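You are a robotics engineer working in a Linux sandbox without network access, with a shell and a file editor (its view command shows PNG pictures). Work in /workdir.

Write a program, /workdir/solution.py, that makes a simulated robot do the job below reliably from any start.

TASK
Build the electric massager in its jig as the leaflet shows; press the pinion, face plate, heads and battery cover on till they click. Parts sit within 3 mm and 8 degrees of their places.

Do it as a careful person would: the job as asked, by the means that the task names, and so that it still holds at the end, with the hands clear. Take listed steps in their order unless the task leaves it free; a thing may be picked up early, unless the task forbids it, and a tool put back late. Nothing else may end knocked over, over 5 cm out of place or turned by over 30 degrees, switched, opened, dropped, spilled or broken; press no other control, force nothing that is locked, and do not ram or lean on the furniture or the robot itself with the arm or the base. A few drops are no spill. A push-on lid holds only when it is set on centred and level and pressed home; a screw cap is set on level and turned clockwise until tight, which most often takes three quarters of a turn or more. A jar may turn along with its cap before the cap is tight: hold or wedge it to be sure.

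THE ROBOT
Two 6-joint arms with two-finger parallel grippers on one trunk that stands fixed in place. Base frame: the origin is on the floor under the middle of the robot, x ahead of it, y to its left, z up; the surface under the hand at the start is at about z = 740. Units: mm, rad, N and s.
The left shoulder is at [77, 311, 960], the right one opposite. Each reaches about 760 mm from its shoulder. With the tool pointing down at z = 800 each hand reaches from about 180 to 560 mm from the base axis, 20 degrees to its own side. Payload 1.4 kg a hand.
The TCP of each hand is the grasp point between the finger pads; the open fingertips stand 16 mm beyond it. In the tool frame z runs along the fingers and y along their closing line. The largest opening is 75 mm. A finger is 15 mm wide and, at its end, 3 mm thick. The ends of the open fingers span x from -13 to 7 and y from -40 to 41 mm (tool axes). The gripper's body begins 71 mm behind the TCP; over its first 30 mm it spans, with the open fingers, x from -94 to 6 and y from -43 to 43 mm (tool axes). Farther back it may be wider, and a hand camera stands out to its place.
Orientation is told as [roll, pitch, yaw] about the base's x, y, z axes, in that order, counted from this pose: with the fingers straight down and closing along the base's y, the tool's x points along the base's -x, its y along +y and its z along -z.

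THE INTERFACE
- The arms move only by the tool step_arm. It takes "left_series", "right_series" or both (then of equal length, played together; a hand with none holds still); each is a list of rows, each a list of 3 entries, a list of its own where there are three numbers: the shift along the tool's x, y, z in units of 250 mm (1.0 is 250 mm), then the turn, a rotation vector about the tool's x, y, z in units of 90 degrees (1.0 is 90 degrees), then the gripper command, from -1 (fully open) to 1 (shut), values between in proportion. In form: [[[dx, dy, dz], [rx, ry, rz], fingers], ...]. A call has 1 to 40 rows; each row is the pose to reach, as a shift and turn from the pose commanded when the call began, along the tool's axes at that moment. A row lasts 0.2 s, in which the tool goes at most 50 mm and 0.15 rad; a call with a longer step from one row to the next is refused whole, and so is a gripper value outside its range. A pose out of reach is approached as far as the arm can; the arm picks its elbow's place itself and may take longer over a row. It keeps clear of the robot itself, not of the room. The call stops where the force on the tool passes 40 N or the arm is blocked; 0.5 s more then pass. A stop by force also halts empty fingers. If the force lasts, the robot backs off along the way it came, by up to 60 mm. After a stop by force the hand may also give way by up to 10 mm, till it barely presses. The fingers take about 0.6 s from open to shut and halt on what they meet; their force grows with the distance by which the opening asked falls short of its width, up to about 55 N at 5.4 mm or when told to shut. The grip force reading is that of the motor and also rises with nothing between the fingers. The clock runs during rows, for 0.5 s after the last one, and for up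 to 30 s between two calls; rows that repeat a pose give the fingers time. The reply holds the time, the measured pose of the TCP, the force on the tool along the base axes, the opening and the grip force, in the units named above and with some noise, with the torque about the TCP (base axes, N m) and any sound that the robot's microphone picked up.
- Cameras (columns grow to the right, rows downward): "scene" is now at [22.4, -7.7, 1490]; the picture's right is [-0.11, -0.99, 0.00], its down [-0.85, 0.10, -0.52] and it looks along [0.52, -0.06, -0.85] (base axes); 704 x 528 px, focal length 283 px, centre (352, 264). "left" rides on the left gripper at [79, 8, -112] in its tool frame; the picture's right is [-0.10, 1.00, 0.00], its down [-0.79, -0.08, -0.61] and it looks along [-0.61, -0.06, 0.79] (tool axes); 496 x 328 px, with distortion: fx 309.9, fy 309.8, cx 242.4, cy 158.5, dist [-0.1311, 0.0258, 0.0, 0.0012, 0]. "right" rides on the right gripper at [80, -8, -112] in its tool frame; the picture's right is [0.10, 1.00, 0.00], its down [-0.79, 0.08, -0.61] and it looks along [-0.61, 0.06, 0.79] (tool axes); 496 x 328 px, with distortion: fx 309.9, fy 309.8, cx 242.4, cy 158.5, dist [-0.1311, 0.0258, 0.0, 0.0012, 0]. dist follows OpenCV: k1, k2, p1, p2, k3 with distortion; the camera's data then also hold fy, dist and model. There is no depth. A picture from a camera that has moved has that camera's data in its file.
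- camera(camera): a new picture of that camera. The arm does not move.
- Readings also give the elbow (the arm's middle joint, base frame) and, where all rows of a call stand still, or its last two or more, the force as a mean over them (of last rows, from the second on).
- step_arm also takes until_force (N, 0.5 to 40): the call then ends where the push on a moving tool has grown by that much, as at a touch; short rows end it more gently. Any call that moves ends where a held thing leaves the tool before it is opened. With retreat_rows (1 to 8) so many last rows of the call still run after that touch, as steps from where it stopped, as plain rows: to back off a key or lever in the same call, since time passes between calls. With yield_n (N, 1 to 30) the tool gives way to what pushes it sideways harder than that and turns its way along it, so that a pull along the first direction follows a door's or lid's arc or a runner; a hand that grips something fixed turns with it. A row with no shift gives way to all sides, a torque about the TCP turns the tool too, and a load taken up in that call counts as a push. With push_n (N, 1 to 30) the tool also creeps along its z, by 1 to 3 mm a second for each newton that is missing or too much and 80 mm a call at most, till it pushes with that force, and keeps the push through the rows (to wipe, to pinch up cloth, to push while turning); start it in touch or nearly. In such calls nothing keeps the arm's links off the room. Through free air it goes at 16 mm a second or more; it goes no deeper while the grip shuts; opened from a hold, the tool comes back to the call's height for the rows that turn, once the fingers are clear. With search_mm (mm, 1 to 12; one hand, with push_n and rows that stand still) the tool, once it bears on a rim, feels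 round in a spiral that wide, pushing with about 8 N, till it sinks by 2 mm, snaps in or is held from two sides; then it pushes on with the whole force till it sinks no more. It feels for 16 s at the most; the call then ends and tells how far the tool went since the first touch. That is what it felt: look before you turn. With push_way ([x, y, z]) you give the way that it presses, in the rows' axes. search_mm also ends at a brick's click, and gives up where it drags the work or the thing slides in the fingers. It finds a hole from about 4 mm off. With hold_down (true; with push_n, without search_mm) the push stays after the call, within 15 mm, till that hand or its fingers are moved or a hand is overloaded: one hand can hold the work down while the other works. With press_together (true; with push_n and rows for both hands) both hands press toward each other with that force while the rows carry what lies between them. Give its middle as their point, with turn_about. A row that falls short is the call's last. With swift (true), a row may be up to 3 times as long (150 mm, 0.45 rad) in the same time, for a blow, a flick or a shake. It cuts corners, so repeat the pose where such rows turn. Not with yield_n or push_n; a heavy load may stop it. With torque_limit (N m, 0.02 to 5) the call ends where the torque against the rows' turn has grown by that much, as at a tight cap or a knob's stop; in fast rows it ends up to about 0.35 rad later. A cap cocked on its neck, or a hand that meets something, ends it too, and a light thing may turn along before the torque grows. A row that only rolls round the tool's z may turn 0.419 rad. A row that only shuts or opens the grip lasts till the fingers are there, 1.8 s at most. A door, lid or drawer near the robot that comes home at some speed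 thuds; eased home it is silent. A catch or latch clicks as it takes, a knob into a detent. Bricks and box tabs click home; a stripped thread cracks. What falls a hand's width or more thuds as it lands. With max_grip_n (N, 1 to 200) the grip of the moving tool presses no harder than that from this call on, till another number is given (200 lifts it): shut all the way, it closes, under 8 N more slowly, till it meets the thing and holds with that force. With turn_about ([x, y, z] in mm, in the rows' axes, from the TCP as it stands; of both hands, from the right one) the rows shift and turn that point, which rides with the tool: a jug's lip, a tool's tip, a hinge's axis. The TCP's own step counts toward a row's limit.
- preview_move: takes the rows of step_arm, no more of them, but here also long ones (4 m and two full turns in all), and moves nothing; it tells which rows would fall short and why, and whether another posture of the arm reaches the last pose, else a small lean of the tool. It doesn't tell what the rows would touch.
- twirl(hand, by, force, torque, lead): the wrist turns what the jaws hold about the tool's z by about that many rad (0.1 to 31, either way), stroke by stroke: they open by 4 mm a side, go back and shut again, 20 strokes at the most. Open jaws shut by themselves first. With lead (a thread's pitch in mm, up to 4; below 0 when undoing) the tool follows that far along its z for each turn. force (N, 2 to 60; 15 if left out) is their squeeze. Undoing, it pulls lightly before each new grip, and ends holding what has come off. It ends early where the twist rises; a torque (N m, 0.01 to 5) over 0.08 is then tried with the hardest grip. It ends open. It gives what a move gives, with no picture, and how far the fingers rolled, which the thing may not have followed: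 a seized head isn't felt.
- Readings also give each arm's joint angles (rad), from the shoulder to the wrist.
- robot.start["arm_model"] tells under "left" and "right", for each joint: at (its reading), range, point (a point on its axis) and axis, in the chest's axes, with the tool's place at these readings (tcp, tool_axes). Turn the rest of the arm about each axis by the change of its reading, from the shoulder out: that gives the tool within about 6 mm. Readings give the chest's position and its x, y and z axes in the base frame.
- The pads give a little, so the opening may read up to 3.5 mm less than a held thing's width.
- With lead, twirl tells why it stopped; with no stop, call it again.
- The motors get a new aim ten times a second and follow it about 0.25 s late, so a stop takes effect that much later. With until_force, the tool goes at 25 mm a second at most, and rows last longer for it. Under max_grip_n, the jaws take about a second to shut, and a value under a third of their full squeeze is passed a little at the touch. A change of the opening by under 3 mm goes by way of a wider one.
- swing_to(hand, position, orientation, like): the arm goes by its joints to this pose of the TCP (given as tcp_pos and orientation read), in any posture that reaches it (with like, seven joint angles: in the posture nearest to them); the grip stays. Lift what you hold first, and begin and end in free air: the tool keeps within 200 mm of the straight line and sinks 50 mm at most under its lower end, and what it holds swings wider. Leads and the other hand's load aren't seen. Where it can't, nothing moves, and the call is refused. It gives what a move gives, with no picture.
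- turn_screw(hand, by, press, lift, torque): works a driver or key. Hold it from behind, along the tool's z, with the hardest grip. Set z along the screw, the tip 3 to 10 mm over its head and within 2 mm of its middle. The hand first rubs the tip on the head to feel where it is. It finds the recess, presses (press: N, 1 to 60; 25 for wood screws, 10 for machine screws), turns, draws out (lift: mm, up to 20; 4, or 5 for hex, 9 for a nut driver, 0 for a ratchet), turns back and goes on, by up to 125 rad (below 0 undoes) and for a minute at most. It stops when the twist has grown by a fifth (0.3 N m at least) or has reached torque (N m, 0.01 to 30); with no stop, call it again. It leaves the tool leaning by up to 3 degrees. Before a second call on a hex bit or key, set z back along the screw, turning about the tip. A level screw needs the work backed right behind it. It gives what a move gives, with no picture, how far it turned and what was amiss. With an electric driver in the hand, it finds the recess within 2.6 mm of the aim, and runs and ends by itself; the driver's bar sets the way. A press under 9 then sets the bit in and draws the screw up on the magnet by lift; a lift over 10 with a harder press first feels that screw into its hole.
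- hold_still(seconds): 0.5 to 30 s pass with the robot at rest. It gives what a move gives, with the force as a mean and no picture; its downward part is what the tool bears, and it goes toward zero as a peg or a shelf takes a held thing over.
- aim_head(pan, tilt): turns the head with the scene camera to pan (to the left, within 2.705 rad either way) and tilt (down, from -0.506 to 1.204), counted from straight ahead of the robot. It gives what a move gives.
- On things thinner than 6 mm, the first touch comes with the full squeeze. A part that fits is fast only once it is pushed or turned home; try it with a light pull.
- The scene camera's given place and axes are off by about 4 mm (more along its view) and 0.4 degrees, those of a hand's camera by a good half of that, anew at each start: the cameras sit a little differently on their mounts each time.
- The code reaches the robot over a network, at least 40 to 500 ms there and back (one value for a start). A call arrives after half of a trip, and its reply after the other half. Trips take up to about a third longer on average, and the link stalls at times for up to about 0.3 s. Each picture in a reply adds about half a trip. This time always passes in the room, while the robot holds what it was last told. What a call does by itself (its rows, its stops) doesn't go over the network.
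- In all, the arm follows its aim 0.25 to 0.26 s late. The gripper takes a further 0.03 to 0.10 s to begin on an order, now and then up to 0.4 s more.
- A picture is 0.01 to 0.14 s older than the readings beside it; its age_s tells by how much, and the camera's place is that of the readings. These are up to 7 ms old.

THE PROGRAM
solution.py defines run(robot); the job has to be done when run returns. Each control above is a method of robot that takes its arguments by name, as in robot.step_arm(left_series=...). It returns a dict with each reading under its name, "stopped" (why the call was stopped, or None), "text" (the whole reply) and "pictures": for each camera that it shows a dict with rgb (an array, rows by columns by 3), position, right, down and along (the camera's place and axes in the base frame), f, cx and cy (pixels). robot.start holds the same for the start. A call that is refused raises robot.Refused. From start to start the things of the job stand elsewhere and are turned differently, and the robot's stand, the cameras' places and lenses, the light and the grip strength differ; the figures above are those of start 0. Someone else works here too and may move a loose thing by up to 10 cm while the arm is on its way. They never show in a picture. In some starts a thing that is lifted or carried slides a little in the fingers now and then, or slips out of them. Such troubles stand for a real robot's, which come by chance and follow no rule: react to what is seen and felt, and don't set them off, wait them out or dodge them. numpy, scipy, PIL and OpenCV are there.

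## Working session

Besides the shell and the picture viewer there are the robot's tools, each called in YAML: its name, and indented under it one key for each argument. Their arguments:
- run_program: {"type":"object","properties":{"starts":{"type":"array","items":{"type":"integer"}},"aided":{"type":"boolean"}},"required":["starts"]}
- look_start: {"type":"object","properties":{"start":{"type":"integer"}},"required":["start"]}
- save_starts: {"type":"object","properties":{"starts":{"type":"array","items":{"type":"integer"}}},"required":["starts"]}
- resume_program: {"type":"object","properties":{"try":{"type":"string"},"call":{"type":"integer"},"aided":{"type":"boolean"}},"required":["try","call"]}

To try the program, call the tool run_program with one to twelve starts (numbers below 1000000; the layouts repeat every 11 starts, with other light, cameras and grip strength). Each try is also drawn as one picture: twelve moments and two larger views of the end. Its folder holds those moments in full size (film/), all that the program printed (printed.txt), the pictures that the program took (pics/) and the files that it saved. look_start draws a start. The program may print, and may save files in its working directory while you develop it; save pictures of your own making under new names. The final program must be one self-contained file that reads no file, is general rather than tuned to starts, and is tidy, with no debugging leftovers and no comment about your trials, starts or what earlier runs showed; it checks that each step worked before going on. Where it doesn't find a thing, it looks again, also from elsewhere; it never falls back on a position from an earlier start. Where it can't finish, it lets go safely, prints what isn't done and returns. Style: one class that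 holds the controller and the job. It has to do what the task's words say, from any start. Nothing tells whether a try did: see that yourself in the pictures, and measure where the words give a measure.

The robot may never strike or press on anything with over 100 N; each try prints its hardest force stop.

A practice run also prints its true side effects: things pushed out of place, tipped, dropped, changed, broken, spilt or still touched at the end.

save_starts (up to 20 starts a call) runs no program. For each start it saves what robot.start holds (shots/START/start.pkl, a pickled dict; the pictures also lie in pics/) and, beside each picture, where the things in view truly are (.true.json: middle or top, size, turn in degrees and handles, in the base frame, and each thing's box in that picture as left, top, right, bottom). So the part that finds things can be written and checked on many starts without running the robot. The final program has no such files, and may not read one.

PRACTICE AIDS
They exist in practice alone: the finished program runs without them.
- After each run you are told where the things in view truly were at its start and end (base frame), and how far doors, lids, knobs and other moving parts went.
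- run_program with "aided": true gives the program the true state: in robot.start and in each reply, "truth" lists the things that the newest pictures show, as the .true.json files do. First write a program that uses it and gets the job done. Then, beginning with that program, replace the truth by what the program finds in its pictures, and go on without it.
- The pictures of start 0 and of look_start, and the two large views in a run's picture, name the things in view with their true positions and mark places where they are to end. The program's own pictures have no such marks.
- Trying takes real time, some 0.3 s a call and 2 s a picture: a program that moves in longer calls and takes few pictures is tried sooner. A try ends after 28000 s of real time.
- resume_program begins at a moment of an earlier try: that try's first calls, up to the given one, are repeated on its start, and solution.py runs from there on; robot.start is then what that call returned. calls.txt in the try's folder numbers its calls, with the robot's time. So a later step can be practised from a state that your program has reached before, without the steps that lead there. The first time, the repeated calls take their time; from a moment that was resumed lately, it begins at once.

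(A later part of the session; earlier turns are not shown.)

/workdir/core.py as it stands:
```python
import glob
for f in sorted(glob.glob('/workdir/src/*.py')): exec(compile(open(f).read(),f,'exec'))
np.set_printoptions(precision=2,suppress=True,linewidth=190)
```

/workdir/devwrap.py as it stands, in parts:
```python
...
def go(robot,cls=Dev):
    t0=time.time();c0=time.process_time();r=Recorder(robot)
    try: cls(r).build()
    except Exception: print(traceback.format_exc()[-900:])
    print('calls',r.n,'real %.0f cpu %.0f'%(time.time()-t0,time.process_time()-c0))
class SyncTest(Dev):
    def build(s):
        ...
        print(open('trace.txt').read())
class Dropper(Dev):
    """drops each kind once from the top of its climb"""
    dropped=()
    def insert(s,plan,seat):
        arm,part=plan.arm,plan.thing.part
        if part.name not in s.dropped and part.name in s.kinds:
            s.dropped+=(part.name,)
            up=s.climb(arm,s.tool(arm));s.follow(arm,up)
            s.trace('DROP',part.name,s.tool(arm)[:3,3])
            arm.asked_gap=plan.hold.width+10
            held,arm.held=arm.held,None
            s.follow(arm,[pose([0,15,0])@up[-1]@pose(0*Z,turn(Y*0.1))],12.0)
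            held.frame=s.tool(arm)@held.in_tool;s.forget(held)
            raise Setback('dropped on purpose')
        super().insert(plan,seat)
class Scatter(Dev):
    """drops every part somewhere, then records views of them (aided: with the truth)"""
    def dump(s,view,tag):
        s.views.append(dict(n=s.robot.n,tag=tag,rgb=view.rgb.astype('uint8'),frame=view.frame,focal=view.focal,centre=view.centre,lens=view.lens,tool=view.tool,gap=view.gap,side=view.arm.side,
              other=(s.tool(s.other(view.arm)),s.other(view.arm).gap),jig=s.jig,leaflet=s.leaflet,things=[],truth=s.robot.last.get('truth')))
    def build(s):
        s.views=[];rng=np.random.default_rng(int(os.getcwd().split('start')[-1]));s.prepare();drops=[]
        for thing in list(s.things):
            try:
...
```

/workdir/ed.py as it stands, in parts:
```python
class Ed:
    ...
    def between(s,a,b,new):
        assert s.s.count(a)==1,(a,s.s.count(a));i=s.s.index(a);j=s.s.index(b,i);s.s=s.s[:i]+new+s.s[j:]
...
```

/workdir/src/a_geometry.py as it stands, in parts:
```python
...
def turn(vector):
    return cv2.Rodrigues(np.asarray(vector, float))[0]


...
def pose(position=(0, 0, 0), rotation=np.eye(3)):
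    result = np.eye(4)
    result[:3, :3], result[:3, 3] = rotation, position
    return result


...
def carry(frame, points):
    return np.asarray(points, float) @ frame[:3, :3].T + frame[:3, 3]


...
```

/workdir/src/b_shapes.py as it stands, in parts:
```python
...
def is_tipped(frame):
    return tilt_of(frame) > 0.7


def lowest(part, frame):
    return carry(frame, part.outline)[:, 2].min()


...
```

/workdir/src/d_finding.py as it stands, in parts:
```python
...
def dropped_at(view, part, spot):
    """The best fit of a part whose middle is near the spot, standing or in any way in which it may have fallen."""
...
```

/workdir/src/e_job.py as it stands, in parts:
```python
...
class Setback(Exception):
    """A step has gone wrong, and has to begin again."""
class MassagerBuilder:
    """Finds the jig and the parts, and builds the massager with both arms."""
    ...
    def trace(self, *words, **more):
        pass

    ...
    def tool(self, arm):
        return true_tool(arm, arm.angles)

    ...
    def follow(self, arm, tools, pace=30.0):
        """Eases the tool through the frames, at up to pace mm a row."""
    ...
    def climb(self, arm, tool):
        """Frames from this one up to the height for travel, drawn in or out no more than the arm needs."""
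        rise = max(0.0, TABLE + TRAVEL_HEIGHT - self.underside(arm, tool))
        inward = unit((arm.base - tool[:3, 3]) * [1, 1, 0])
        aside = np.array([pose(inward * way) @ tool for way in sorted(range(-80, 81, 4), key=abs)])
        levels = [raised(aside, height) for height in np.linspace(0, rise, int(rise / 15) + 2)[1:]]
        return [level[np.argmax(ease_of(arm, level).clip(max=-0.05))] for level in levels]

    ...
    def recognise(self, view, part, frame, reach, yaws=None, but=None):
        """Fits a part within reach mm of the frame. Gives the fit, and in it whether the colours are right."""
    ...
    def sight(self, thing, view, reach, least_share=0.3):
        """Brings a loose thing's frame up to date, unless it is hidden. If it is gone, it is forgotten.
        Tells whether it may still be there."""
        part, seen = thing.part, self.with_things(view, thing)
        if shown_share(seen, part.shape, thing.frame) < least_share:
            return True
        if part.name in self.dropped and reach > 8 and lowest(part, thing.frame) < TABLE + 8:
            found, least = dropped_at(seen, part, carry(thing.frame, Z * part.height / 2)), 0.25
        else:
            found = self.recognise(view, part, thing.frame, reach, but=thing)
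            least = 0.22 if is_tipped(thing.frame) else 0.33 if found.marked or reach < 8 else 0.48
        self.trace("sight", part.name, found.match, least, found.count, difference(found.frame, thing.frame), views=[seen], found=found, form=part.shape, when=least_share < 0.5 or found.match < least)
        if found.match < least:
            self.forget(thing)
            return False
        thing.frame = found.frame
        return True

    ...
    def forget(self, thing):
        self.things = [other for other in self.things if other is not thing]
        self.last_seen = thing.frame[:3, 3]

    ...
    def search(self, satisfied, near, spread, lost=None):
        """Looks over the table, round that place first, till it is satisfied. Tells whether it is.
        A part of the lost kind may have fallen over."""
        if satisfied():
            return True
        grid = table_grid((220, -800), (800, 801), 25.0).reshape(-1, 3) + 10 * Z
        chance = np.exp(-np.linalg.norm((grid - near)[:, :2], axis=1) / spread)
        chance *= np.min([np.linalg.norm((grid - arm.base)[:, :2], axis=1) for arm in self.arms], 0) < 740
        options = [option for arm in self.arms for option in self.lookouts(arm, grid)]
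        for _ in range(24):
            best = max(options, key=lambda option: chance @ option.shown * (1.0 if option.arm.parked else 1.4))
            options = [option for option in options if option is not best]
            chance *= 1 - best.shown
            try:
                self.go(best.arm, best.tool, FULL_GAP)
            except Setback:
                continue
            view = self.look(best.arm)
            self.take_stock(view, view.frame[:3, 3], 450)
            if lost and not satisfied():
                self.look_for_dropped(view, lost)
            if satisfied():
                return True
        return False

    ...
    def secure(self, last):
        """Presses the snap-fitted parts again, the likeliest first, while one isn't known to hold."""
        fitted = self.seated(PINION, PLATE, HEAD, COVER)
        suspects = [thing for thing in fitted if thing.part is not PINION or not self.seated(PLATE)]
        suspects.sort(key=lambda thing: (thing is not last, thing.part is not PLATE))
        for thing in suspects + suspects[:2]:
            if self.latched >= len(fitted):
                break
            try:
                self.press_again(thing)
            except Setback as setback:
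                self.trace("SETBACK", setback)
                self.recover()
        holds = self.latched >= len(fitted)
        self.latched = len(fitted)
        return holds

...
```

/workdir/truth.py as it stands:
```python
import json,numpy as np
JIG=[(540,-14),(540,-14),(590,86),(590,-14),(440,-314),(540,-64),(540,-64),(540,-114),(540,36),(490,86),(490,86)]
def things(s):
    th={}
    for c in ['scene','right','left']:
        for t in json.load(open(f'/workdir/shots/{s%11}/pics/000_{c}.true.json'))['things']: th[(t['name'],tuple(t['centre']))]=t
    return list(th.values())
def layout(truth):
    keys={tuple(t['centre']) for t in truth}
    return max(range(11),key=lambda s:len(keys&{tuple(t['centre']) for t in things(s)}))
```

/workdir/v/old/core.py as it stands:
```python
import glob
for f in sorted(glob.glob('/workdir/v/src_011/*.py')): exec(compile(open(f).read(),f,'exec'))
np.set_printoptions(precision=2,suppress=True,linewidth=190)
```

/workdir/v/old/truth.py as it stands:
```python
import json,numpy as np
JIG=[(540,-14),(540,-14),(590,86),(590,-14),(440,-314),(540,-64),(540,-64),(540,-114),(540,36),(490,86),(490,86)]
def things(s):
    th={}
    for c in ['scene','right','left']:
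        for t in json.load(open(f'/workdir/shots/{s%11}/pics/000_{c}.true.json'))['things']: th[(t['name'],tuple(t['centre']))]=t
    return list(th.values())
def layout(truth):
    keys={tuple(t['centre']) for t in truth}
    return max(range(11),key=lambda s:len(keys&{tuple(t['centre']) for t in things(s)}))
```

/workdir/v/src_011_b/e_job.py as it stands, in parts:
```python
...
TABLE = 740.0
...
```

```bash
cd /workdir && cat src/d_finding.py src/c_arm.py; cat ev.py ed.py
```

```text
# ---------------------------------------------------------------- finding things on the table

CELL = 1.5


def likeness(colours, looks):
    """How well the colours suit the mark, from 0 to 1."""
    logs = np.log(colours + 8)
    result = np.clip((colours.max(-1) - looks.bright) / 20 + 0.5, 0, 1)
    for channel, (low, high) in ((0, looks.red), (2, looks.blue)):
        tint = logs[..., channel] - logs[..., 1]
        result = result * np.clip(np.minimum(tint - low, high - tint) / 0.08 + 0.5, 0, 1)
    return result


def table_grid(low, high, cell):
    return np.stack(np.meshgrid(np.arange(low[0], high[0], cell), np.arange(low[1], high[1], cell), [TABLE]), -1)[:, :, 0]


def rim_score(colours, radius):
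    """How much of a circle of this radius (cells) round each cell is an edge."""
    slopes = [cv2.Scharr(colours, -1, *order) / 32 for order in ((1, 0), (0, 1))]
    score = np.zeros(colours.shape[:2], np.float32)
    for angle in np.arange(10) * np.pi / 10:
        cos, sin = float(np.cos(angle)), float(np.sin(angle))
        across, along = (cv2.transform(cv2.multiply(slope, slope), np.full((1, 3), 1 / 3))
                         for slope in (cos * slopes[0] + sin * slopes[1], cos * slopes[1] - sin * slopes[0]))
        edge = np.sqrt(across / (across + 4 * along + 60))
        for way in (-radius, radius):
            score += cv2.warpAffine(edge, np.array([[1, 0, way * cos], [0, 1, way * sin]]), edge.shape[::-1]) / 20
    return score


def marked_spots(view, looks, grid):
    """The points of a grid on the table at which the view shows the mark, the clearest first."""
    cell = grid[0, 1, 0] - grid[0, 0, 0]
    pixels = project(view, grid + Z * looks.height)
    colours = colours_at(view.smooth, pixels)
    steps = np.arange(-(looks.radii[1] // cell), looks.radii[1] // cell + 1) * cell
    out = np.hypot(steps, steps[:, None])
    kernel = np.float32((out >= looks.radii[0]) & (out <= looks.radii[1]))
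    shown = in_picture(view, pixels, 2)
    score = cv2.filter2D(np.float32(likeness(colours, looks) * shown), -1, kernel / kernel.sum())
    good = shown & (score > looks.share)
    if looks.rim and good.any():
        score = np.minimum(score, 0.75) / 0.75 * rim_score(colours, looks.rim / cell)
        good &= score > 0.45
    score = cv2.GaussianBlur(score, (0, 0), 0.7 if looks.rim else 0.2 * looks.radii[1] / cell + 0.3)
    good &= score >= cv2.dilate(score, np.ones((2 * int(max(8, 0.7 * looks.radii[1]) / cell) + 1,) * 2))
    return grid[good][np.argsort(-score[good])]


def odd_spots(view, part, grid):
    """The points over a grid on the table at which the view shows something of the part's size, the clearest first."""
    points = grid + Z * min(part.radius, part.height / 2, 12)
    colours = 60 * np.log(colours_at(view.smooth, project(view, points)) + 25)
    free = cv2.erode(np.float32(unblocked(view, points.reshape(-1, 3)).reshape(points.shape[:2])), np.ones((5, 5)))
    dx, dy = (cv2.Scharr(colours, -1, *order) / 32 for order in ((1, 0), (0, 1)))
    products = np.stack([(dx * dx).mean(-1), (dy * dy).mean(-1), (dx * dy).mean(-1)], -1)
    products *= (free / (products[..., 0] + products[..., 1] + 12))[..., None]
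    size = 0.7 * max(part.radius, part.height / 2) / (grid[0, 1, 0] - grid[0, 0, 0])
    xx, yy, xy = np.moveaxis(cv2.GaussianBlur(products, (0, 0), size), -1, 0)
    score = (xx + yy) / 2 - np.hypot((xx - yy) / 2, xy)
    good = (score > 0.025) & (score >= cv2.dilate(score, np.ones((2 * int(size) + 1,) * 2)))
    return points[good][np.argsort(-score[good])]


def colours_on(view, part, frame, points):
    """The colours of those of a part's points that the view shows."""
    points = points[~hidden(points, carry(inverse(frame), view.frame[:3, 3]), part.shape.solids, -1.0)]
    points = carry(frame, points)
    return colours_at(view.smooth, project(view, points))[unblocked(view, points)]


def badge_seen(view, part, frame):
    """1 if a part at this frame shows its badge, -1 if it should and doesn't, else 0."""
    to_eye = unit(view.frame[:3, 3] - frame[:3, 3])
    colours = [colours_on(view, part, frame, samples[:, :3]) + 8 for samples in part.mark.badge or ()]
    if not colours or min(map(len, colours)) < 4 or to_eye @ frame[:3, 2] < 0.2:
        return 0
    badge, round_it = (np.median(np.log(rgb[:, :2].mean(1) / rgb[:, 2])) for rgb in colours)
    return 1 if badge > round_it + 0.08 else -1


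def shows_mark(view, part, frame):
    """Whether a standing part at this frame has its colours."""
    looks = part.mark
    points = carry(frame, np.vstack([ring(radius, looks.height)[:, :3] for radius in np.linspace(*looks.radii, 5)[1:]]))
    colours = colours_at(view.smooth, project(view, points))[unblocked(view, points)]
    badge = badge_seen(view, part, frame)
    return badge > 0 if badge else len(colours) < 8 or likeness(colours, looks).mean() > 0.6 * looks.share


def on_sight_line(view, frame, height, point):
    """The frame shifted along the table till the view shows its point of this height where it shows that point."""
    eye, own = view.frame[:3, 3], carry(frame, Z * height)
    return pose(eye + (point - eye) * (own[2] - eye[2]) / (point[2] - eye[2]) - own) @ frame


def onto_table(view, part, frame):
    """The frame of a part at rest on the table that looks most like this one in the view."""
    return on_sight_line(view, settled(part, frame), part.height / 2, carry(frame, Z * part.height / 2))


def dropped_at(view, part, spot):
    """The best fit of a part whose middle is near the spot, standing or in any way in which it may have fallen."""
    frames = [resting(part, spot, heading, tilt, spin) for tilt in part.fallen.tilts if tilt < 3
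              for spin in part.fallen.spins for heading in np.arange(0, 6.2, 0.22)]
    frames += [resting(part, spot, heading, tilt, 0.0) for tilt in (0, *part.fallen.tilts) if not 0 < tilt < 3
               for heading in np.arange(0, part.shape.period + 0.01, 0.15)]
    frames = [on_sight_line(view, frame, part.height / 2, spot) for frame in frames]
    size, trust = max(part.radius, part.height / 2), trust_of(8, 8, 2, 3, 3, 8)
    eye, steps = view.frame[:3, 3], np.linspace(-2.4, 2.4, 49) * size
    backdrop = eye + 1.5 * (spot - eye + np.array(list(itertools.product(steps, steps))) @ view.frame[:3, :2].T)
    coloured = likeness(colours_at(view.smooth, project(view, backdrop)), part.fallen.looks or part.mark)

    def bonus(frame):
        back = inverse(frame)
        under = coloured[hidden(carry(back, backdrop), carry(back, eye), part.fallen.coloured or part.shape.solids, -0.8)]
        return 0.12 * badge_seen(view, part, frame) - 0.5 * (1 - under.sum() / max(1, len(under)))

    pixels = size * view.focal[0] / np.linalg.norm(spot - eye)
    found = locate(part.shape, shrunk(view, min(1.0, 16 / pixels)), frames, min(pixels + 4, 19), trust, count=12, bonus=bonus)
    frame = onto_table(view, part, found.frame)
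    found.frame = locate(part.shape, view, spun(frame, tooth_turns(part.shape)), 3, trust).frame
    return found


def jig_in_scene(view):
    """The jig's frame as a picture of the head's camera shows it, or None."""
    best = Record(match=0.3, frame=None)
    for spot in marked_spots(view, CUP_MARK, table_grid((200, -700), (850, 700), 3.0))[:3]:
        found = locate(JIG, view, spun(pose(spot), YAWS), 9, trust_of(8, 8, 4, 0.5, 0.5, 5))
        best = max(best, found, key=lambda found: found.match)
    if best.frame is None:
        return None
    return on_sight_line(view, upright(Z * TABLE, yaw_of(best.frame)), 35, carry(best.frame, Z * 35))


def leaflet_in_scene(view, jig):
    """The standing leaflet as a list of one frame with solids; empty if the picture shows none."""
    grid = table_grid(jig[:2, 3] - [0, 600], jig[:2, 3] + 600, 3.0)
    paper = mark(0, None, (-0.1, 0.25), (-0.35, 0.15), 0.7 * np.percentile(view.smooth.max(-1), 99))
    white = likeness(colours_at(view.smooth, project(view, grid)), paper) > 0.5
    white = cv2.morphologyEx(np.uint8(white), cv2.MORPH_CLOSE, np.ones((5, 5)))
    _, labels, stats, _ = cv2.connectedComponentsWithStats(white)
    for label in 1 + np.flatnonzero(stats[1:, cv2.CC_STAT_AREA] > 5000):
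        card = labels == label
        front = grid[card.any(1), :][np.arange(card.any(1).sum()), card.argmax(1)[card.any(1)]]
        lines = [(start, turn(Z * yaw) @ X) for start in front[::8] for yaw in np.radians(np.arange(-30, 31, 1.5))]
        start, back = max(lines, key=lambda line: (np.abs((front - line[0]) @ line[1]) < 5).sum())
        frame = upright(start, np.arctan2(back[1], back[0]))
        local = carry(inverse(frame), front)
        ends = np.percentile(local[np.abs(local[:, 0]) < 7, 1], [0, 100])
        if 250 < ends[1] - ends[0] < 550 and 100 < (start - jig[:3, 3]) @ back < 450:
            corners = [(x, y, z) for x, z in ((-4, 0), (60, 290), (180, 290), (180, 0)) for y in ends + [-8, 8]]
            return [(frame, [hull(np.array(corners))])]
    return []


# ---------------------------------------------------------------- the arms
# An arm's six angles: heading, upper arm's slope from upright, elbow's bend, wrist's bend,
# wrist's side swing, and the roll about the tool's z.

ARM_AXES = (Z, Y, Y, Y, X, Z)
TOOL_AT_REST = np.diag([-1.0, 1.0, -1.0])
STIFFNESS = np.array([80, 80, 80, 12, 12, 12]) * 1000.0


def tool_reading(reply, side):
    return pose(reply[side + "_tcp_pos"], Rotation.from_euler("xyz", reply[side + "_orientation"]).as_matrix() @ TOOL_AT_REST)


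def make_arm(start, side):
    """An arm's dimensions and limits, from the robot's own model of it."""
    model, used = start["arm_model"][side], [0, 1, 3, 4, 5, 6]
    chest = pose(start["chest position"], np.array(start["chest axes"]).T)
    points, axes = np.array(model["point"])[used] + chest[:3, 3], np.array(model["axis"])[used]
    tool = pose(model["tcp"] + chest[:3, 3], Rotation.from_matrix(np.array(model["tool_axes"]).T).as_matrix())
    wrist = points[5] + axes[5] * ((points[4] - points[5]) @ axes[5])
    lengths = np.linalg.norm([points[2] - points[1], points[3] - points[2], wrist - points[3]], axis=1)
    arm = Record(side=side, base=np.r_[points[0, :2], points[1, 2]], lengths=lengths,
                 shoulder=np.linalg.norm(points[1, :2] - points[0, :2]), wrist=carry(inverse(tool), wrist))
    angles = angles_for(arm, tool)
    sense = np.sign([axis @ joint[:3, :3] @ own for axis, joint, own in zip(axes, arm_chain(arm, angles), ARM_AXES)])
    travel = np.array(model["range"])[used] - np.array(model["at"])[used, None]
    arm.limits = np.sort(angles[:, None] + sense[:, None] * travel, axis=1)
    arm.limits[2, 0] = max(arm.limits[2, 0], 0.02)
    return arm


def arm_chain(arm, angles):
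    """The frames of the six joints, and last that of the tool."""
    frame, frames = np.eye(4), []
    for offset, axis, angle in zip([arm.base, X * arm.shoulder, *np.outer(arm.lengths, Z), 0 * Z], ARM_AXES, angles):
        frame = frame @ pose(offset, turn(axis * angle))
        frames.append(frame)
    return frames + [frame @ pose(-arm.wrist)]


def angles_for(arm, tools):
    """The angles for one tool frame or many. Out of reach, the elbow's bend is below zero."""
    axes = tools[..., :3, :3]
    wrist = tools[..., :3, 3] + axes @ arm.wrist - arm.base
    heading = np.arctan2(wrist[..., 1], wrist[..., 0])
    cos, sin = np.cos(heading)[..., None], np.sin(heading)[..., None]
    outward, sideways = cos * axes[..., 0, :] + sin * axes[..., 1, :], cos * axes[..., 1, :] - sin * axes[..., 0, :]
    slope = np.arctan2(outward[..., 2], axes[..., 2, 2]) % (2 * np.pi)
    upper, fore, hand = arm.lengths
    out = np.hypot(wrist[..., 0], wrist[..., 1]) - arm.shoulder - hand * np.sin(slope)
    up = wrist[..., 2] - hand * np.cos(slope)
    stretch = (out ** 2 + up ** 2 - upper ** 2 - fore ** 2) / (2 * upper * fore)
    elbow = np.arccos(np.clip(stretch, -1, 1)) - np.maximum(stretch - 1, 0)
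    shoulder = np.arctan2(out, up) - np.arctan2(fore * np.sin(elbow), upper + fore * np.cos(elbow))
    return np.stack([heading, shoulder, elbow, slope - shoulder - elbow, -np.arcsin(np.clip(sideways[..., 2], -1, 1)),
                     np.arctan2(sideways[..., 0], sideways[..., 1])], -1)


# An arm's 21 errors: its joints' zeros, the sag of its three bends, and a step of its base
# and of its tool.


def sag_levers(angles, arm):
    """How far out the wrist is from each of the three bends, in units of 500 mm."""
    reach = arm.lengths * np.sin(np.cumsum(angles[..., 1:4], -1))
    return np.cumsum(reach[..., ::-1], -1)[..., ::-1] / 500


def true_angles(arm, angles):
    result = angles + arm.errors[:6]
    result[..., 1:4] += arm.errors[6:9] * sag_levers(angles, arm)
    return result


def base_error(arm):
    return nudged(pose(arm.base), arm.errors[9:15]) @ pose(-arm.base)


def true_tool(arm, angles):
    """Where the tool truly is when the motors read these angles."""
    return base_error(arm) @ arm_chain(arm, true_angles(arm, angles))[-1] @ nudged(np.eye(4), arm.errors[15:])


def angles_to_read(arm, tools):
    """What the motors read when the tool is truly at these frames."""
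    angles = angles_for(arm, inverse(base_error(arm)) @ tools @ inverse(nudged(np.eye(4), arm.errors[15:])))
    return angles - (true_angles(arm, angles - arm.errors[:6]) - (angles - arm.errors[:6]))


def turn_rates(point, origin, axes):
    """The steps of a frame at the point for turns about the axes (rows) through the origin."""
    return np.vstack([np.cross(axes, point - origin).T, np.transpose(axes)])


def joint_rates(chain, point):
    return np.hstack([turn_rates(point, joint[:3, 3], [joint[:3, :3] @ axis]) for joint, axis in zip(chain, ARM_AXES)])


def error_rates(arm, angles, point):
    """The steps of a frame at the point, which rides with the tool, for each of the arm's errors."""
    chain = [base_error(arm) @ frame for frame in arm_chain(arm, true_angles(arm, angles))]
    joints, tool = joint_rates(chain, point), chain[-1]
    return np.hstack([joints, joints[:, 1:4] * sag_levers(angles, arm), np.eye(6, 3), turn_rates(point, arm.base + arm.errors[9:12], np.eye(3)),
                      np.eye(6, 3) @ tool[:3, :3], turn_rates(point, tool[:3, 3], tool[:3, :3].T)])


def error_trust(arm):
    """The information matrix of an arm's errors before it has seen anything. The readings are
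    off by degrees but only by millimetres, so the base's step must offset the joints' zeros."""
    spread = np.r_[np.radians([0.8, 1.0, 1.2, 3.5, 2.0, 3.0, 0.7, 0.7, 0.7]), 6, 6, 6,
                   np.radians([0.25] * 3), 1, 1, 1, np.radians([0.3] * 3)]
    chain = arm_chain(arm, angles_for(arm, pose(arm.base + [330, 0, -100], leaning(0, 0))))
    mix = np.eye(21)
    mix[9:12, :6] = joint_rates(chain, chain[-1][:3, 3])[:3]
    return mix.T @ np.diag(spread ** -2.0) @ mix


def strain(arm, angles, point):
    """How far past these angles the motors must aim for each newton that a point of the tool bears down."""
    chain = arm_chain(arm, angles)
    return -joint_rates(chain, carry(chain[-1], point))[2] / STIFFNESS


def ease_of(arm, tools):
    """How well these tool frames suit the arm: up to 1, and below 0 if its joints are at their
    ends or its camera comes near the robot's body."""
    angles = angles_to_read(arm, tools)
    both = np.stack([angles, true_angles(arm, angles)])
    room = np.minimum(both - arm.limits[:, 0], arm.limits[:, 1] - both).min(0)
    room[..., 2] = both[..., 2].min(0) - 0.12
    camera = (tools @ arm.mount)[..., :3, 3]
    from_body = np.minimum(np.linalg.norm((camera - arm.base)[..., :2], axis=-1) - 115,
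                           np.maximum(camera[..., 0] - 200, camera[..., 2] - 945))
    return np.minimum(((room - 0.1) / [0.2, 0.2, 0.55, 0.25, 0.6, 0.2]).min(-1), from_body / 25).clip(max=1)


def smoothed(course, rows=5):
    """The course after its first row, averaged over about one swing of the arm so as not to start one."""
    padded = np.vstack([course[:1].repeat(rows - 2, 0), course, course[-1:].repeat(rows - 1, 0)])
    return np.lib.stride_tricks.sliding_window_view(padded, rows, axis=0).mean(-1)
"""events of runs: python3 ev.py 'runs/017_*' [pattern]"""
import sys,glob,re
pat=sys.argv[2] if len(sys.argv)>2 else r'SETBACK|INCOMPLETE|pop|RECOVER|DRAG|tapped|lay out|False (left|right)'
for d in sorted(glob.glob(sys.argv[1]),key=lambda d:int(d.split('start')[-1])):
    L=open(d+'/trace.txt').read().split('\n')
    print('==',d,'swing',sum('SWINGING' in l for l in L),'tries',sum(' try ' in l for l in L),'misses',sum('grasp miss' in l for l in L))
    for l in L:
        if re.search(pat,l): print('  ',l[:190])
class Ed:
    def __init__(s,p): s.p='/workdir/src/'+p;s.s=open(s.p).read()
    def rep(s,a,b,n=1):
        assert s.s.count(a)==n,(a,s.s.count(a));s.s=s.s.replace(a,b)
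    def between(s,a,b,new):
        assert s.s.count(a)==1,(a,s.s.count(a));i=s.s.index(a);j=s.s.index(b,i);s.s=s.s[:i]+new+s.s[j:]
    def __enter__(s): return s
    def __exit__(s,t,*a):
        if t is None: open(s.p,'w').write(s.s)
```

```bash
cd /workdir && cat > /tmp/e1.py <<'EOF'
import sys; sys.path.insert(0,'/workdir')
from ed import Ed
with Ed('e_job.py') as e:
    e.between('''        if part.name in self.dropped and reach > 8 and lowest''','''        self.trace("sight", part.name''','''        found = self.recognise(view, part, thing.frame, reach, but=thing)
        least = 0.22 if is_tipped(thing.frame) else 0.33 if found.marked or reach < 8 else 0.48
        stands = not is_tipped(thing.frame) and found.marked and found.match > 0.5
        if part.name in self.dropped and reach > 8 and not stands and lowest(part, thing.frame) < TABLE + 8:
            found, least = dropped_at(seen, part, carry(thing.frame, Z * part.height / 2)), 0.25
''')
s=open('/workdir/devwrap.py').read()
a=s.index('class Dropper');b=s.index('class Scatter')
s=s[:a]+'''class Dropper(Dev):
    """drops each of the kinds once from the top of its climb"""
    done=()
    kinds=()
    def insert(s,plan,seat):
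        arm,part=plan.arm,plan.thing.part
        if part.name not in s.done and part.name in s.kinds:
            s.done+=(part.name,)
            up=s.climb(arm,s.tool(arm));s.follow(arm,up)
            s.trace('DROP',part.name,s.tool(arm)[:3,3])
            arm.asked_gap=plan.hold.width+10
            held,arm.held=arm.held,None
            s.follow(arm,[pose([0,15,0])@up[-1]@pose(0*Z,turn(Y*0.25))],12.0)
            held.frame=s.tool(arm)@held.in_tool;s.forget(held);s.dropped.add(part.name)
            raise Setback('dropped on purpose')
        super().insert(plan,seat)
'''+s[b:]
open('/workdir/devwrap.py','w').write(s)
EOF
python3 /tmp/e1.py && sed -n 1,60p src/a_geometry.py && grep -n "self.trace" src/e_job.py | wc -l
```

```text
import contextlib
import functools
import itertools
from types import SimpleNamespace as Record

import cv2
import numpy as np
from scipy.linalg import block_diag
from scipy.spatial import ConvexHull
from scipy.spatial.distance import cdist
from scipy.spatial.transform import Rotation

# ---------------------------------------------------------------- poses (4x4, mm)

X, Y, Z = np.eye(3)


def turn(vector):
    return cv2.Rodrigues(np.asarray(vector, float))[0]


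def rotvec(matrix):
    return Rotation.from_matrix(matrix[:3, :3]).as_rotvec()


def pose(position=(0, 0, 0), rotation=np.eye(3)):
    result = np.eye(4)
    result[:3, :3], result[:3, 3] = rotation, position
    return result


def upright(position, yaw=0.0):
    return pose(position, turn(Z * yaw))


def inverse(frame):
    return pose(-frame[:3, :3].T @ frame[:3, 3], frame[:3, :3].T)


def carry(frame, points):
    return np.asarray(points, float) @ frame[:3, :3].T + frame[:3, 3]


def nudged(frame, step):
    """The frame shifted by step[:3] and turned about its own origin by step[3:]."""
    return pose(frame[:3, 3] + step[:3], turn(step[3:]) @ frame[:3, :3])


def difference(frame, other):
    """The step that takes other to frame."""
    return np.r_[frame[:3, 3] - other[:3, 3], rotvec(frame[:3, :3] @ other[:3, :3].T)]


def raised(frame, height):
    return pose(Z * height) @ frame


def yaw_of(frame):
    return np.arctan2(frame[1, 0] - frame[0, 1], frame[0, 0] + frame[1, 1])

34
```

```bash
cd /workdir && cat > build.py <<'EOF'
"""python3 build.py [out] : joins src/*.py into one file without the traces"""
import ast,glob,re,sys
DOC='''"""Builds the electric massager in its jig.

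The head's camera finds the jig. Each arm then looks at the jig from several postures to learn its
own errors, and the hand cameras find the parts by fitting their outlines. Every part is gripped,
measured in the fingers against the housing, and lowered on to its seat; snap fits are pressed
till they are heard to click. Units: mm, rad, N.
"""

'''
TAIL='''

def run(robot):
    MassagerBuilder(robot).build()
'''
text=DOC+''.join(open(f).read() for f in sorted(glob.glob('/workdir/src/*.py')))+TAIL
lines=text.split('\n');drop=set()
for node in ast.walk(ast.parse(text)):
    if isinstance(node,ast.Expr) and isinstance(node.value,ast.Call) and isinstance(node.value.func,ast.Attribute) and node.value.func.attr=='trace':
        drop|=set(range(node.lineno-1,node.end_lineno))
    if isinstance(node,ast.FunctionDef) and node.name=='trace':
        drop|=set(range(node.lineno-1,node.end_lineno+1))
text='\n'.join(l for i,l in enumerate(lines) if i not in drop)
text=re.sub(r'except Setback as setback:\n(?![^\n]*setback)','except Setback:\n',text)
compile(text,'solution.py','exec');assert 'trace' not in text
open(sys.argv[1] if len(sys.argv)>1 else '/workdir/solution.py','w').write(text)
print(len(text.split('\n')),'lines; longest',max(map(len,text.split('\n'))))
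EOF
python3 build.py v/sol_try.py; python3 -m pyflakes v/sol_try.py 2>&1 | head; python3 -m pylint --version 2>&1 | head -1
cat > stub.sh <<'EOF'
#!/bin/bash
# dev stub; starts 1000..9999 drop parts on purpose
cat > /workdir/solution.py <<'EOT'
import sys,os
sys.path.insert(0,'/workdir')
import devwrap
def run(robot):
    n=int(os.getcwd().split('start')[-1])
    if 1000<=n<10000:
        devwrap.Dropper.kinds=[('motor','gear','head','battery'),('pinion','gear','switch','battery cover'),('motor','pinion','head','battery cover'),('face plate','switch','battery','head')][n%4]
        devwrap.go(robot,devwrap.Dropper)
    else: devwrap.go(robot)
EOT
EOF
chmod +x stub.sh && ./stub.sh && cat solution.py
```

```text
2102 lines; longest 147
python3.13: No module named pyflakes
python3.13: No module named pylint
import sys,os
sys.path.insert(0,'/workdir')
import devwrap
def run(robot):
    n=int(os.getcwd().split('start')[-1])
    if 1000<=n<10000:
        devwrap.Dropper.kinds=[('motor','gear','head','battery'),('pinion','gear','switch','battery cover'),('motor','pinion','head','battery cover'),('face plate','switch','battery','head')][n%4]
        devwrap.go(robot,devwrap.Dropper)
    else: devwrap.go(robot)
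```

run_program:
  starts: [44,45,46,47,48,49,50,51,52,53,54]

```text
start 44: the program ran to its end; ended at 808 s after 349 calls; force stops 0; side effects: none; picture: runs/020_start44/film.png
truly, at the start (base frame, mm): small motor middle [628.0, 167.0, 760.0], turned -177.0 degrees; nylon gear middle [495.0, 313.0, 753.0], turned 103.0 degrees; nylon gear middle [556.0, 179.0, 753.0], turned 162.0 degrees; nylon gear middle [383.0, 51.0, 753.0], turned 90.0 degrees; nylon gear middle [503.0, 389.0, 753.0], turned -75.0 degrees; battery pack middle [462.0, 242.0, 749.0], turned 163.0 degrees; switch module middle [430.0, 409.0, 749.0], turned 44.0 degrees; brass pinion middle [632.0, 309.0, 746.0], turned -24.0 degrees; face plate middle [581.0, -172.0, 749.0], turned -36.0 degrees; massage head middle [330.0, -326.0, 752.0], turned 51.0 degrees; massage head middle [354.0, -263.0, 752.0], turned 100.0 degrees; battery cover middle [413.0, -169.0, 751.0], turned -2.0 degrees; massager housing middle [540.0, -14.0, 775.0], turned -90.0 degrees
truly, at the end (base frame, mm): battery pack middle [540.0, -51.0, 787.0], turned 90.0 degrees; switch module middle [540.0, -74.0, 787.0], turned -90.0 degrees; face plate middle [540.0, 15.0, 806.0], turned 0.0 degrees; massage head middle [558.0, 33.0, 818.0], turned -152.0 degrees; massage head middle [523.0, 33.0, 818.0], turned 2.0 degrees; massage head middle [559.0, -3.0, 818.0], turned 80.0 degrees; massage head middle [523.0, -3.0, 818.0], turned -13.0 degrees; battery cover middle [540.0, -62.0, 789.0], turned 90.0 degrees
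The massager is built.
calls 349 real 1183 cpu 56

start 45: the program ran to its end; ended at 714 s after 325 calls; force stops 0; side effects: none; picture: runs/020_start45/film.png
truly, at the start (base frame, mm): small motor middle [406.0, -184.0, 760.0], turned 175.0 degrees; nylon gear middle [456.0, -37.0, 753.0], turned -66.0 degrees; nylon gear middle [701.0, 357.0, 753.0], turned -75.0 degrees; nylon gear middle [560.0, -174.0, 753.0], turned -28.0 degrees; nylon gear middle [554.0, 330.0, 753.0], turned -123.0 degrees; battery pack middle [619.0, 259.0, 749.0], turned 28.0 degrees; switch module middle [455.0, 57.0, 749.0], turned 99.0 degrees; brass pinion middle [648.0, -20.0, 746.0], turned -29.0 degrees; face plate middle [687.0, -244.0, 749.0], turned 80.0 degrees; massage head middle [435.0, -111.0, 752.0], turned -164.0 degrees; massage head middle [398.0, 38.0, 752.0], turned 78.0 degrees; massage head middle [499.0, -127.0, 752.0], turned -148.0 degrees; massage head middle [469.0, -239.0, 752.0], turned -167.0 degrees; battery cover middle [503.0, -360.0, 751.0], turned -51.0 degrees; massager housing middle [540.0, -14.0, 775.0], turned -90.0 degrees
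truly, at the end (base frame, mm): battery pack middle [540.0, -51.0, 787.0], turned 90.0 degrees; switch module middle [540.0, -74.0, 787.0], turned 90.0 degrees; face plate middle [540.0, 15.0, 806.0], turned 89.0 degrees; massage head middle [558.0, -3.0, 818.0], turned -164.0 degrees; massage head middle [522.0, 33.0, 819.0], turned 145.0 degrees; massage head middle [558.0, 33.0, 819.0], turned -169.0 degrees; massage head middle [522.0, -3.0, 818.0], turned -118.0 degrees; battery cover middle [540.0, -62.0, 789.0], turned 90.0 degrees
The massager is built.
calls 325 real 1051 cpu 53

start 46: the program ran to its end; ended at 774 s after 373 calls; force stops 0; side effects: none; picture: runs/020_start46/film.png
truly, at the start (base frame, mm): small motor middle [524.0, 222.0, 760.0], turned -76.0 degrees; nylon gear middle [736.0, 376.0, 753.0], turned 104.0 degrees; nylon gear middle [587.0, 309.0, 753.0], turned 170.0 degrees; nylon gear middle [385.0, 62.0, 753.0], turned -16.0 degrees; nylon gear middle [441.0, 270.0, 753.0], turned -8.0 degrees; battery pack middle [509.0, -53.0, 749.0], turned -65.0 degrees; brass pinion middle [699.0, 185.0, 746.0], turned -21.0 degrees; face plate middle [650.0, -95.0, 749.0], turned 134.0 degrees; massage head middle [382.0, -15.0, 752.0], turned -8.0 degrees; massage head middle [546.0, -152.0, 752.0], turned 136.0 degrees; massage head middle [479.0, -120.0, 752.0], turned 33.0 degrees; massage head middle [464.0, 4.0, 752.0], turned 166.0 degrees; battery cover middle [496.0, -286.0, 751.0], turned 23.0 degrees; massager housing middle [590.0, 86.0, 775.0], turned -90.0 degrees
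truly, at the end (base frame, mm): battery pack middle [590.0, 47.0, 787.0], turned -89.0 degrees; switch module middle [590.0, 24.0, 787.0], turned 90.0 degrees; face plate middle [590.0, 113.0, 806.0], turned -91.0 degrees; massage head middle [608.0, 95.0, 818.0], turned 22.0 degrees; massage head middle [572.0, 95.0, 818.0], turned -122.0 degrees; massage head middle [572.0, 131.0, 818.0], turned 78.0 degrees; massage head middle [608.0, 131.0, 818.0], turned -142.0 degrees; battery cover middle [590.0, 36.0, 789.0], turned 90.0 degrees
The massager is built.
calls 373 real 1154 cpu 55

start 47: the program ran to its end; ended at 830 s after 397 calls; force stops 0; side effects: none; picture: runs/020_start47/film.png
truly, at the start (base frame, mm): small motor middle [393.0, 194.0, 760.0], turned -154.0 degrees; nylon gear middle [637.0, 159.0, 753.0], turned -103.0 degrees; nylon gear middle [626.0, 246.0, 753.0], turned 131.0 degrees; nylon gear middle [476.0, 73.0, 753.0], turned 165.0 degrees; nylon gear middle [469.0, 14.0, 753.0], turned 57.0 degrees; battery pack middle [449.0, 195.0, 749.0], turned 27.0 degrees; switch module middle [703.0, 248.0, 749.0], turned -164.0 degrees; brass pinion middle [654.0, 412.0, 746.0], turned 161.0 degrees; face plate middle [770.0, -198.0, 749.0], turned 93.0 degrees; massage head middle [475.0, -51.0, 752.0], turned 20.0 degrees; massage head middle [395.0, -31.0, 752.0], turned 123.0 degrees; massage head middle [553.0, -319.0, 752.0], turned -111.0 degrees; massage head middle [499.0, -107.0, 752.0], turned 72.0 degrees; battery cover middle [473.0, -313.0, 751.0], turned -63.0 degrees; massager housing middle [590.0, -14.0, 775.0], turned -90.0 degrees
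truly, at the end (base frame, mm): nylon gear middle [572.0, 31.0, 800.0], turned 84.0 degrees; battery pack middle [590.0, -53.0, 787.0], turned 90.0 degrees; switch module middle [590.0, -76.0, 787.0], turned 90.0 degrees; face plate middle [590.0, 13.0, 806.0], turned 91.0 degrees; massage head middle [572.0, 32.0, 819.0], turned 30.0 degrees; massage head middle [572.0, -5.0, 818.0], turned 114.0 degrees; massage head middle [608.0, -5.0, 818.0], turned -42.0 degrees; massage head middle [608.0, 31.0, 819.0], turned 135.0 degrees; battery cover middle [590.0, -64.0, 789.0], turned -89.0 degrees
The massager is built.
calls 397 real 1290 cpu 56

start 48: the program ran to its end; ended at 521 s after 155 calls; force stops 0; side effects: none; picture: runs/020_start48/film.png
truly, at the start (base frame, mm): small motor middle [661.0, 35.0, 760.0], turned 110.0 degrees; nylon gear middle [526.0, -151.0, 753.0], turned 8.0 degrees; nylon gear middle [539.0, 29.0, 753.0], turned 129.0 degrees; nylon gear middle [301.0, -253.0, 753.0], turned 154.0 degrees; nylon gear middle [451.0, 124.0, 753.0], turned -122.0 degrees; battery pack middle [353.0, -26.0, 749.0], turned -113.0 degrees; switch module middle [678.0, -50.0, 749.0], turned -155.0 degrees; brass pinion middle [354.0, -242.0, 746.0], turned -124.0 degrees; face plate middle [520.0, -546.0, 749.0], turned 175.0 degrees; massage head middle [440.0, -162.0, 752.0], turned -147.0 degrees; massage head middle [383.0, -193.0, 752.0], turned -61.0 degrees; massage head middle [584.0, -346.0, 752.0], turned -75.0 degrees; massage head middle [360.0, -630.0, 752.0], turned -20.0 degrees; battery cover middle [546.0, -659.0, 751.0], turned 122.0 degrees; massager housing middle [440.0, -314.0, 775.0], turned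 -90.0 degrees; scrap tray middle [410.0, 635.0, 760.0], turned -90.0 degrees
truly, at the end (base frame, mm): small motor middle [635.0, 12.0, 752.0], turned 132.0 degrees; nylon gear middle [526.0, -151.0, 753.0], turned 8.0 degrees; nylon gear middle [539.0, 29.0, 753.0], turned 129.0 degrees; nylon gear middle [301.0, -253.0, 753.0], turned 154.0 degrees; nylon gear middle [451.0, 124.0, 753.0], turned -122.0 degrees; battery pack middle [353.0, -26.0, 749.0], turned -113.0 degrees; switch module middle [678.0, -50.0, 749.0], turned -155.0 degrees; brass pinion middle [354.0, -242.0, 746.0], turned -124.0 degrees; face plate middle [520.0, -546.0, 749.0], turned 175.0 degrees; massage head middle [450.0, -61.0, 752.0], turned 163.0 degrees; massage head middle [383.0, -193.0, 752.0], turned -61.0 degrees; massage head middle [584.0, -346.0, 752.0], turned -75.0 degrees; massage head middle [360.0, -630.0, 752.0], turned -20.0 degrees; battery cover middle [546.0, -659.0, 751.0], turned 122.0 degrees; massager housing middle [440.0, -314.0, 775.0], turned -90.0 degrees
Not fitted: motor, pinion, gear, gear, gear, gear, face plate, head, head, head, head, switch, battery, battery cover.
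calls 155 real 647 cpu 166

start 49: the program ran to its end; ended at 718 s after 338 calls; force stops 0; side effects: none; picture: runs/020_start49/film.png
truly, at the start (base frame, mm): small motor middle [339.0, 237.0, 760.0], turned 174.0 degrees; nylon gear middle [582.0, 188.0, 753.0], turned -72.0 degrees; nylon gear middle [403.0, 51.0, 753.0], turned 41.0 degrees; nylon gear middle [562.0, 115.0, 753.0], turned 101.0 degrees; nylon gear middle [635.0, 249.0, 753.0], turned -180.0 degrees; battery pack middle [410.0, 197.0, 749.0], turned -165.0 degrees; brass pinion middle [529.0, 293.0, 746.0], turned -64.0 degrees; face plate middle [381.0, -118.0, 749.0], turned 149.0 degrees; massage head middle [428.0, -398.0, 752.0], turned 9.0 degrees; massage head middle [580.0, -362.0, 752.0], turned -9.0 degrees; massage head middle [463.0, -295.0, 752.0], turned 98.0 degrees; massage head middle [462.0, 60.0, 752.0], turned -50.0 degrees; battery cover middle [394.0, -273.0, 751.0], turned -102.0 degrees; massager housing middle [540.0, -64.0, 775.0], turned -90.0 degrees
truly, at the end (base frame, mm): switch module middle [540.0, -124.0, 787.0], turned -91.0 degrees; face plate middle [541.0, -35.0, 806.0], turned 89.0 degrees; massage head middle [523.0, -16.0, 818.0], turned -62.0 degrees; massage head middle [523.0, -52.0, 818.0], turned 71.0 degrees; massage head middle [559.0, -17.0, 818.0], turned -162.0 degrees; massage head middle [559.0, -53.0, 818.0], turned -60.0 degrees; battery cover middle [540.0, -112.0, 789.0], turned -90.0 degrees
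The massager is built.
calls 338 real 1078 cpu 58

start 50: the program ran to its end; ended at 739 s after 350 calls; force stops 0; side effects: none; picture: runs/020_start50/film.png
truly, at the start (base frame, mm): small motor middle [570.0, 105.0, 760.0], turned -58.0 degrees; nylon gear middle [673.0, 39.0, 753.0], turned 91.0 degrees; nylon gear middle [593.0, 249.0, 753.0], turned 11.0 degrees; nylon gear middle [505.0, 370.0, 753.0], turned -166.0 degrees; nylon gear middle [431.0, 111.0, 753.0], turned -163.0 degrees; battery pack middle [635.0, -26.0, 749.0], turned -60.0 degrees; switch module middle [460.0, 180.0, 749.0], turned -151.0 degrees; brass pinion middle [672.0, 178.0, 746.0], turned 81.0 degrees; face plate middle [362.0, -289.0, 749.0], turned 102.0 degrees; massage head middle [461.0, 13.0, 752.0], turned 169.0 degrees; massage head middle [442.0, -87.0, 752.0], turned 102.0 degrees; massage head middle [647.0, -110.0, 752.0], turned 104.0 degrees; massage head middle [549.0, -227.0, 752.0], turned -70.0 degrees; battery cover middle [380.0, -398.0, 751.0], turned -156.0 degrees; massager housing middle [540.0, -64.0, 775.0], turned -90.0 degrees
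truly, at the end (base frame, mm): nylon gear middle [523.0, -53.0, 800.0], turned 80.0 degrees; nylon gear middle [523.0, -17.0, 800.0], turned -9.0 degrees; nylon gear middle [559.0, -54.0, 800.0], turned -138.0 degrees; battery pack middle [540.0, -101.0, 787.0], turned 89.0 degrees; face plate middle [541.0, -35.0, 806.0], turned 179.0 degrees; massage head middle [559.0, -53.0, 818.0], turned 109.0 degrees; massage head middle [559.0, -18.0, 818.0], turned 141.0 degrees; massage head middle [523.0, -53.0, 818.0], turned 124.0 degrees; massage head middle [523.0, -17.0, 818.0], turned -100.0 degrees; battery cover middle [540.0, -112.0, 789.0], turned -91.0 degrees
The massager is built.
calls 350 real 1087 cpu 60

start 51: the program ran to its end; ended at 711 s after 331 calls; force stops 0; side effects: none; picture: runs/020_start51/film.png
truly, at the start (base frame, mm): small motor middle [381.0, 58.0, 760.0], turned -34.0 degrees; nylon gear middle [598.0, 112.0, 753.0], turned 113.0 degrees; nylon gear middle [474.0, 88.0, 753.0], turned -77.0 degrees; nylon gear middle [476.0, 305.0, 753.0], turned 115.0 degrees; nylon gear middle [410.0, 116.0, 753.0], turned -48.0 degrees; battery pack middle [406.0, -38.0, 749.0], turned 118.0 degrees; switch module middle [503.0, 1.0, 749.0], turned -116.0 degrees; brass pinion middle [595.0, -2.0, 746.0], turned -50.0 degrees; face plate middle [422.0, -191.0, 749.0], turned 88.0 degrees; massage head middle [563.0, -239.0, 752.0], turned -51.0 degrees; massage head middle [527.0, -532.0, 752.0], turned -117.0 degrees; massage head middle [589.0, -339.0, 752.0], turned 64.0 degrees; massage head middle [523.0, -375.0, 752.0], turned -10.0 degrees; battery cover middle [371.0, -494.0, 751.0], turned -96.0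 degrees
truly, at the end (base frame, mm): nylon gear middle [523.0, -67.0, 800.0], turned 123.0 degrees; nylon gear middle [558.0, -103.0, 800.0], turned -87.0 degrees; nylon gear middle [522.0, -103.0, 800.0], turned 35.0 degrees; nylon gear middle [558.0, -68.0, 800.0], turned -58.0 degrees; brass pinion middle [540.0, -86.0, 793.0], turned -60.0 degrees; face plate middle [541.0, -85.0, 806.0], turned 179.0 degrees; massage head middle [558.0, -68.0, 818.0], turned -52.0 degrees; massage head middle [522.0, -103.0, 818.0], turned -87.0 degrees; massage head middle [558.0, -103.0, 818.0], turned 55.0 degrees; massage head middle [523.0, -67.0, 818.0], turned -20.0 degrees; battery cover middle [540.0, -162.0, 789.0], turned 90.0 degrees
The massager is built.
calls 331 real 1052 cpu 55

start 52: the program ran to its end; ended at 1170 s after 525 calls; force stops 1, the hardest at 44 N; side effects: ms body was pushed out of place; picture: runs/020_start52/film.png
truly, at the start (base frame, mm): small motor middle [339.0, 141.0, 760.0], turned 173.0 degrees; nylon gear middle [367.0, 283.0, 753.0], turned 111.0 degrees; nylon gear middle [459.0, 206.0, 753.0], turned -37.0 degrees; nylon gear middle [454.0, 116.0, 753.0], turned -1.0 degrees; nylon gear middle [652.0, 97.0, 753.0], turned 83.0 degrees; battery pack middle [621.0, 326.0, 749.0], turned -87.0 degrees; switch module middle [540.0, 232.0, 749.0], turned 44.0 degrees; brass pinion middle [453.0, -60.0, 746.0], turned 170.0 degrees; face plate middle [601.0, -199.0, 749.0], turned -102.0 degrees; massage head middle [672.0, -72.0, 752.0], turned 72.0 degrees; massage head middle [408.0, -307.0, 752.0], turned -95.0 degrees; massage head middle [632.0, -3.0, 752.0], turned -174.0 degrees; massage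 head middle [393.0, 136.0, 752.0], turned -121.0 degrees; battery cover middle [384.0, -140.0, 751.0], turned -135.0 degrees; massager housing middle [540.0, 36.0, 775.0], turned -90.0 degrees
truly, at the end (base frame, mm): battery pack middle [390.0, -127.0, 779.0], turned -136.0 degrees; face plate middle [437.0, -82.0, 798.0], turned -136.0 degrees; massage head middle [438.0, -57.0, 810.0], turned 125.0 degrees; massage head middle [437.0, -108.0, 810.0], turned -179.0 degrees; massage head middle [411.0, -81.0, 810.0], turned 164.0 degrees; massage head middle [463.0, -82.0, 810.0], turned -104.0 degrees; battery cover middle [382.0, -135.0, 781.0], turned -136.0 degrees; massager housing middle [417.0, -102.0, 767.0], turned -136.0 degrees
/workdir/src/b_shapes.py:37: RuntimeWarning: invalid value encountered in sqrt
  out = unit(to_eye) * share + side * np.sqrt(1 - share ** 2) * np.cross(along, unit(to_eye))
Not fitted: battery cover.
calls 525 real 2184 cpu 128

start 53: the program ran to its end; ended at 697 s after 323 calls; force stops 0; side effects: none; picture: runs/020_start53/film.png
truly, at the start (base frame, mm): small motor middle [483.0, 294.0, 760.0], turned 92.0 degrees; nylon gear middle [557.0, 368.0, 753.0], turned 163.0 degrees; nylon gear middle [295.0, 185.0, 753.0], turned -8.0 degrees; nylon gear middle [434.0, 351.0, 753.0], turned 157.0 degrees; nylon gear middle [352.0, 270.0, 753.0], turned 120.0 degrees; battery pack middle [287.0, 116.0, 749.0], turned -1.0 degrees; switch module middle [302.0, 428.0, 749.0], turned -28.0 degrees; brass pinion middle [408.0, 198.0, 746.0], turned -176.0 degrees; face plate middle [551.0, -83.0, 749.0], turned 174.0 degrees; massage head middle [360.0, 124.0, 752.0], turned 118.0 degrees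; massage head middle [324.0, 42.0, 752.0], turned -30.0 degrees; massage head middle [572.0, 148.0, 752.0], turned 173.0 degrees; massage head middle [562.0, -183.0, 752.0], turned 162.0 degrees; battery cover middle [569.0, -296.0, 751.0], turned -75.0 degrees; massager housing middle [490.0, 86.0, 775.0], turned -90.0 degrees
truly, at the end (base frame, mm): battery pack middle [489.0, 50.0, 787.0], turned 90.0 degrees; switch module middle [489.0, 27.0, 787.0], turned -90.0 degrees; face plate middle [490.0, 115.0, 806.0], turned 179.0 degrees; massage head middle [473.0, 133.0, 818.0], turned 58.0 degrees; massage head middle [508.0, 97.0, 818.0], turned -41.0 degrees; massage head middle [508.0, 133.0, 818.0], turned 173.0 degrees; massage head middle [472.0, 98.0, 818.0], turned 162.0 degrees; battery cover middle [490.0, 38.0, 789.0], turned 89.0 degrees; massager housing middle [490.0, 87.0, 775.0], turned -90.0 degrees
The massager is built.
calls 323 real 1035 cpu 54

start 54: the program ran to its end; ended at 997 s after 375 calls; force stops 0; side effects: none; picture: runs/020_start54/film.png
truly, at the start (base frame, mm): small motor middle [303.0, 247.0, 760.0], turned 115.0 degrees; nylon gear middle [584.0, 251.0, 753.0], turned -109.0 degrees; nylon gear middle [675.0, 473.0, 753.0], turned 14.0 degrees; nylon gear middle [334.0, 313.0, 753.0], turned -177.0 degrees; nylon gear middle [523.0, 301.0, 753.0], turned -131.0 degrees; battery pack middle [583.0, 141.0, 749.0], turned 178.0 degrees; switch module middle [404.0, 394.0, 749.0], turned -150.0 degrees; brass pinion middle [579.0, 350.0, 746.0], turned -142.0 degrees; face plate middle [497.0, -78.0, 749.0], turned -175.0 degrees; massage head middle [375.0, 188.0, 752.0], turned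 -137.0 degrees; massage head middle [396.0, -48.0, 752.0], turned -164.0 degrees; massage head middle [428.0, 205.0, 752.0], turned 114.0 degrees; massage head middle [404.0, -241.0, 752.0], turned -167.0 degrees; battery cover middle [474.0, -220.0, 751.0], turned 13.0 degrees; massager housing middle [490.0, 86.0, 775.0], turned -90.0 degrees
truly, at the end (base frame, mm): battery pack middle [491.0, 49.0, 787.0], turned -90.0 degrees; switch module middle [490.0, 26.0, 787.0], turned -90.0 degrees; face plate middle [491.0, 115.0, 806.0], turned 180.0 degrees; massage head middle [509.0, 97.0, 818.0], turned -107.0 degrees; massage head middle [509.0, 133.0, 818.0], turned -5.0 degrees; massage head middle [473.0, 133.0, 818.0], turned 34.0 degrees; massage head middle [473.0, 97.0, 819.0], turned -67.0 degrees; battery cover middle [490.0, 38.0, 789.0], turned 90.0 degrees; massager housing middle [491.0, 87.0, 775.0], turned -90.0 degrees
The massager is built.
calls 375 real 1391 cpu 189
```

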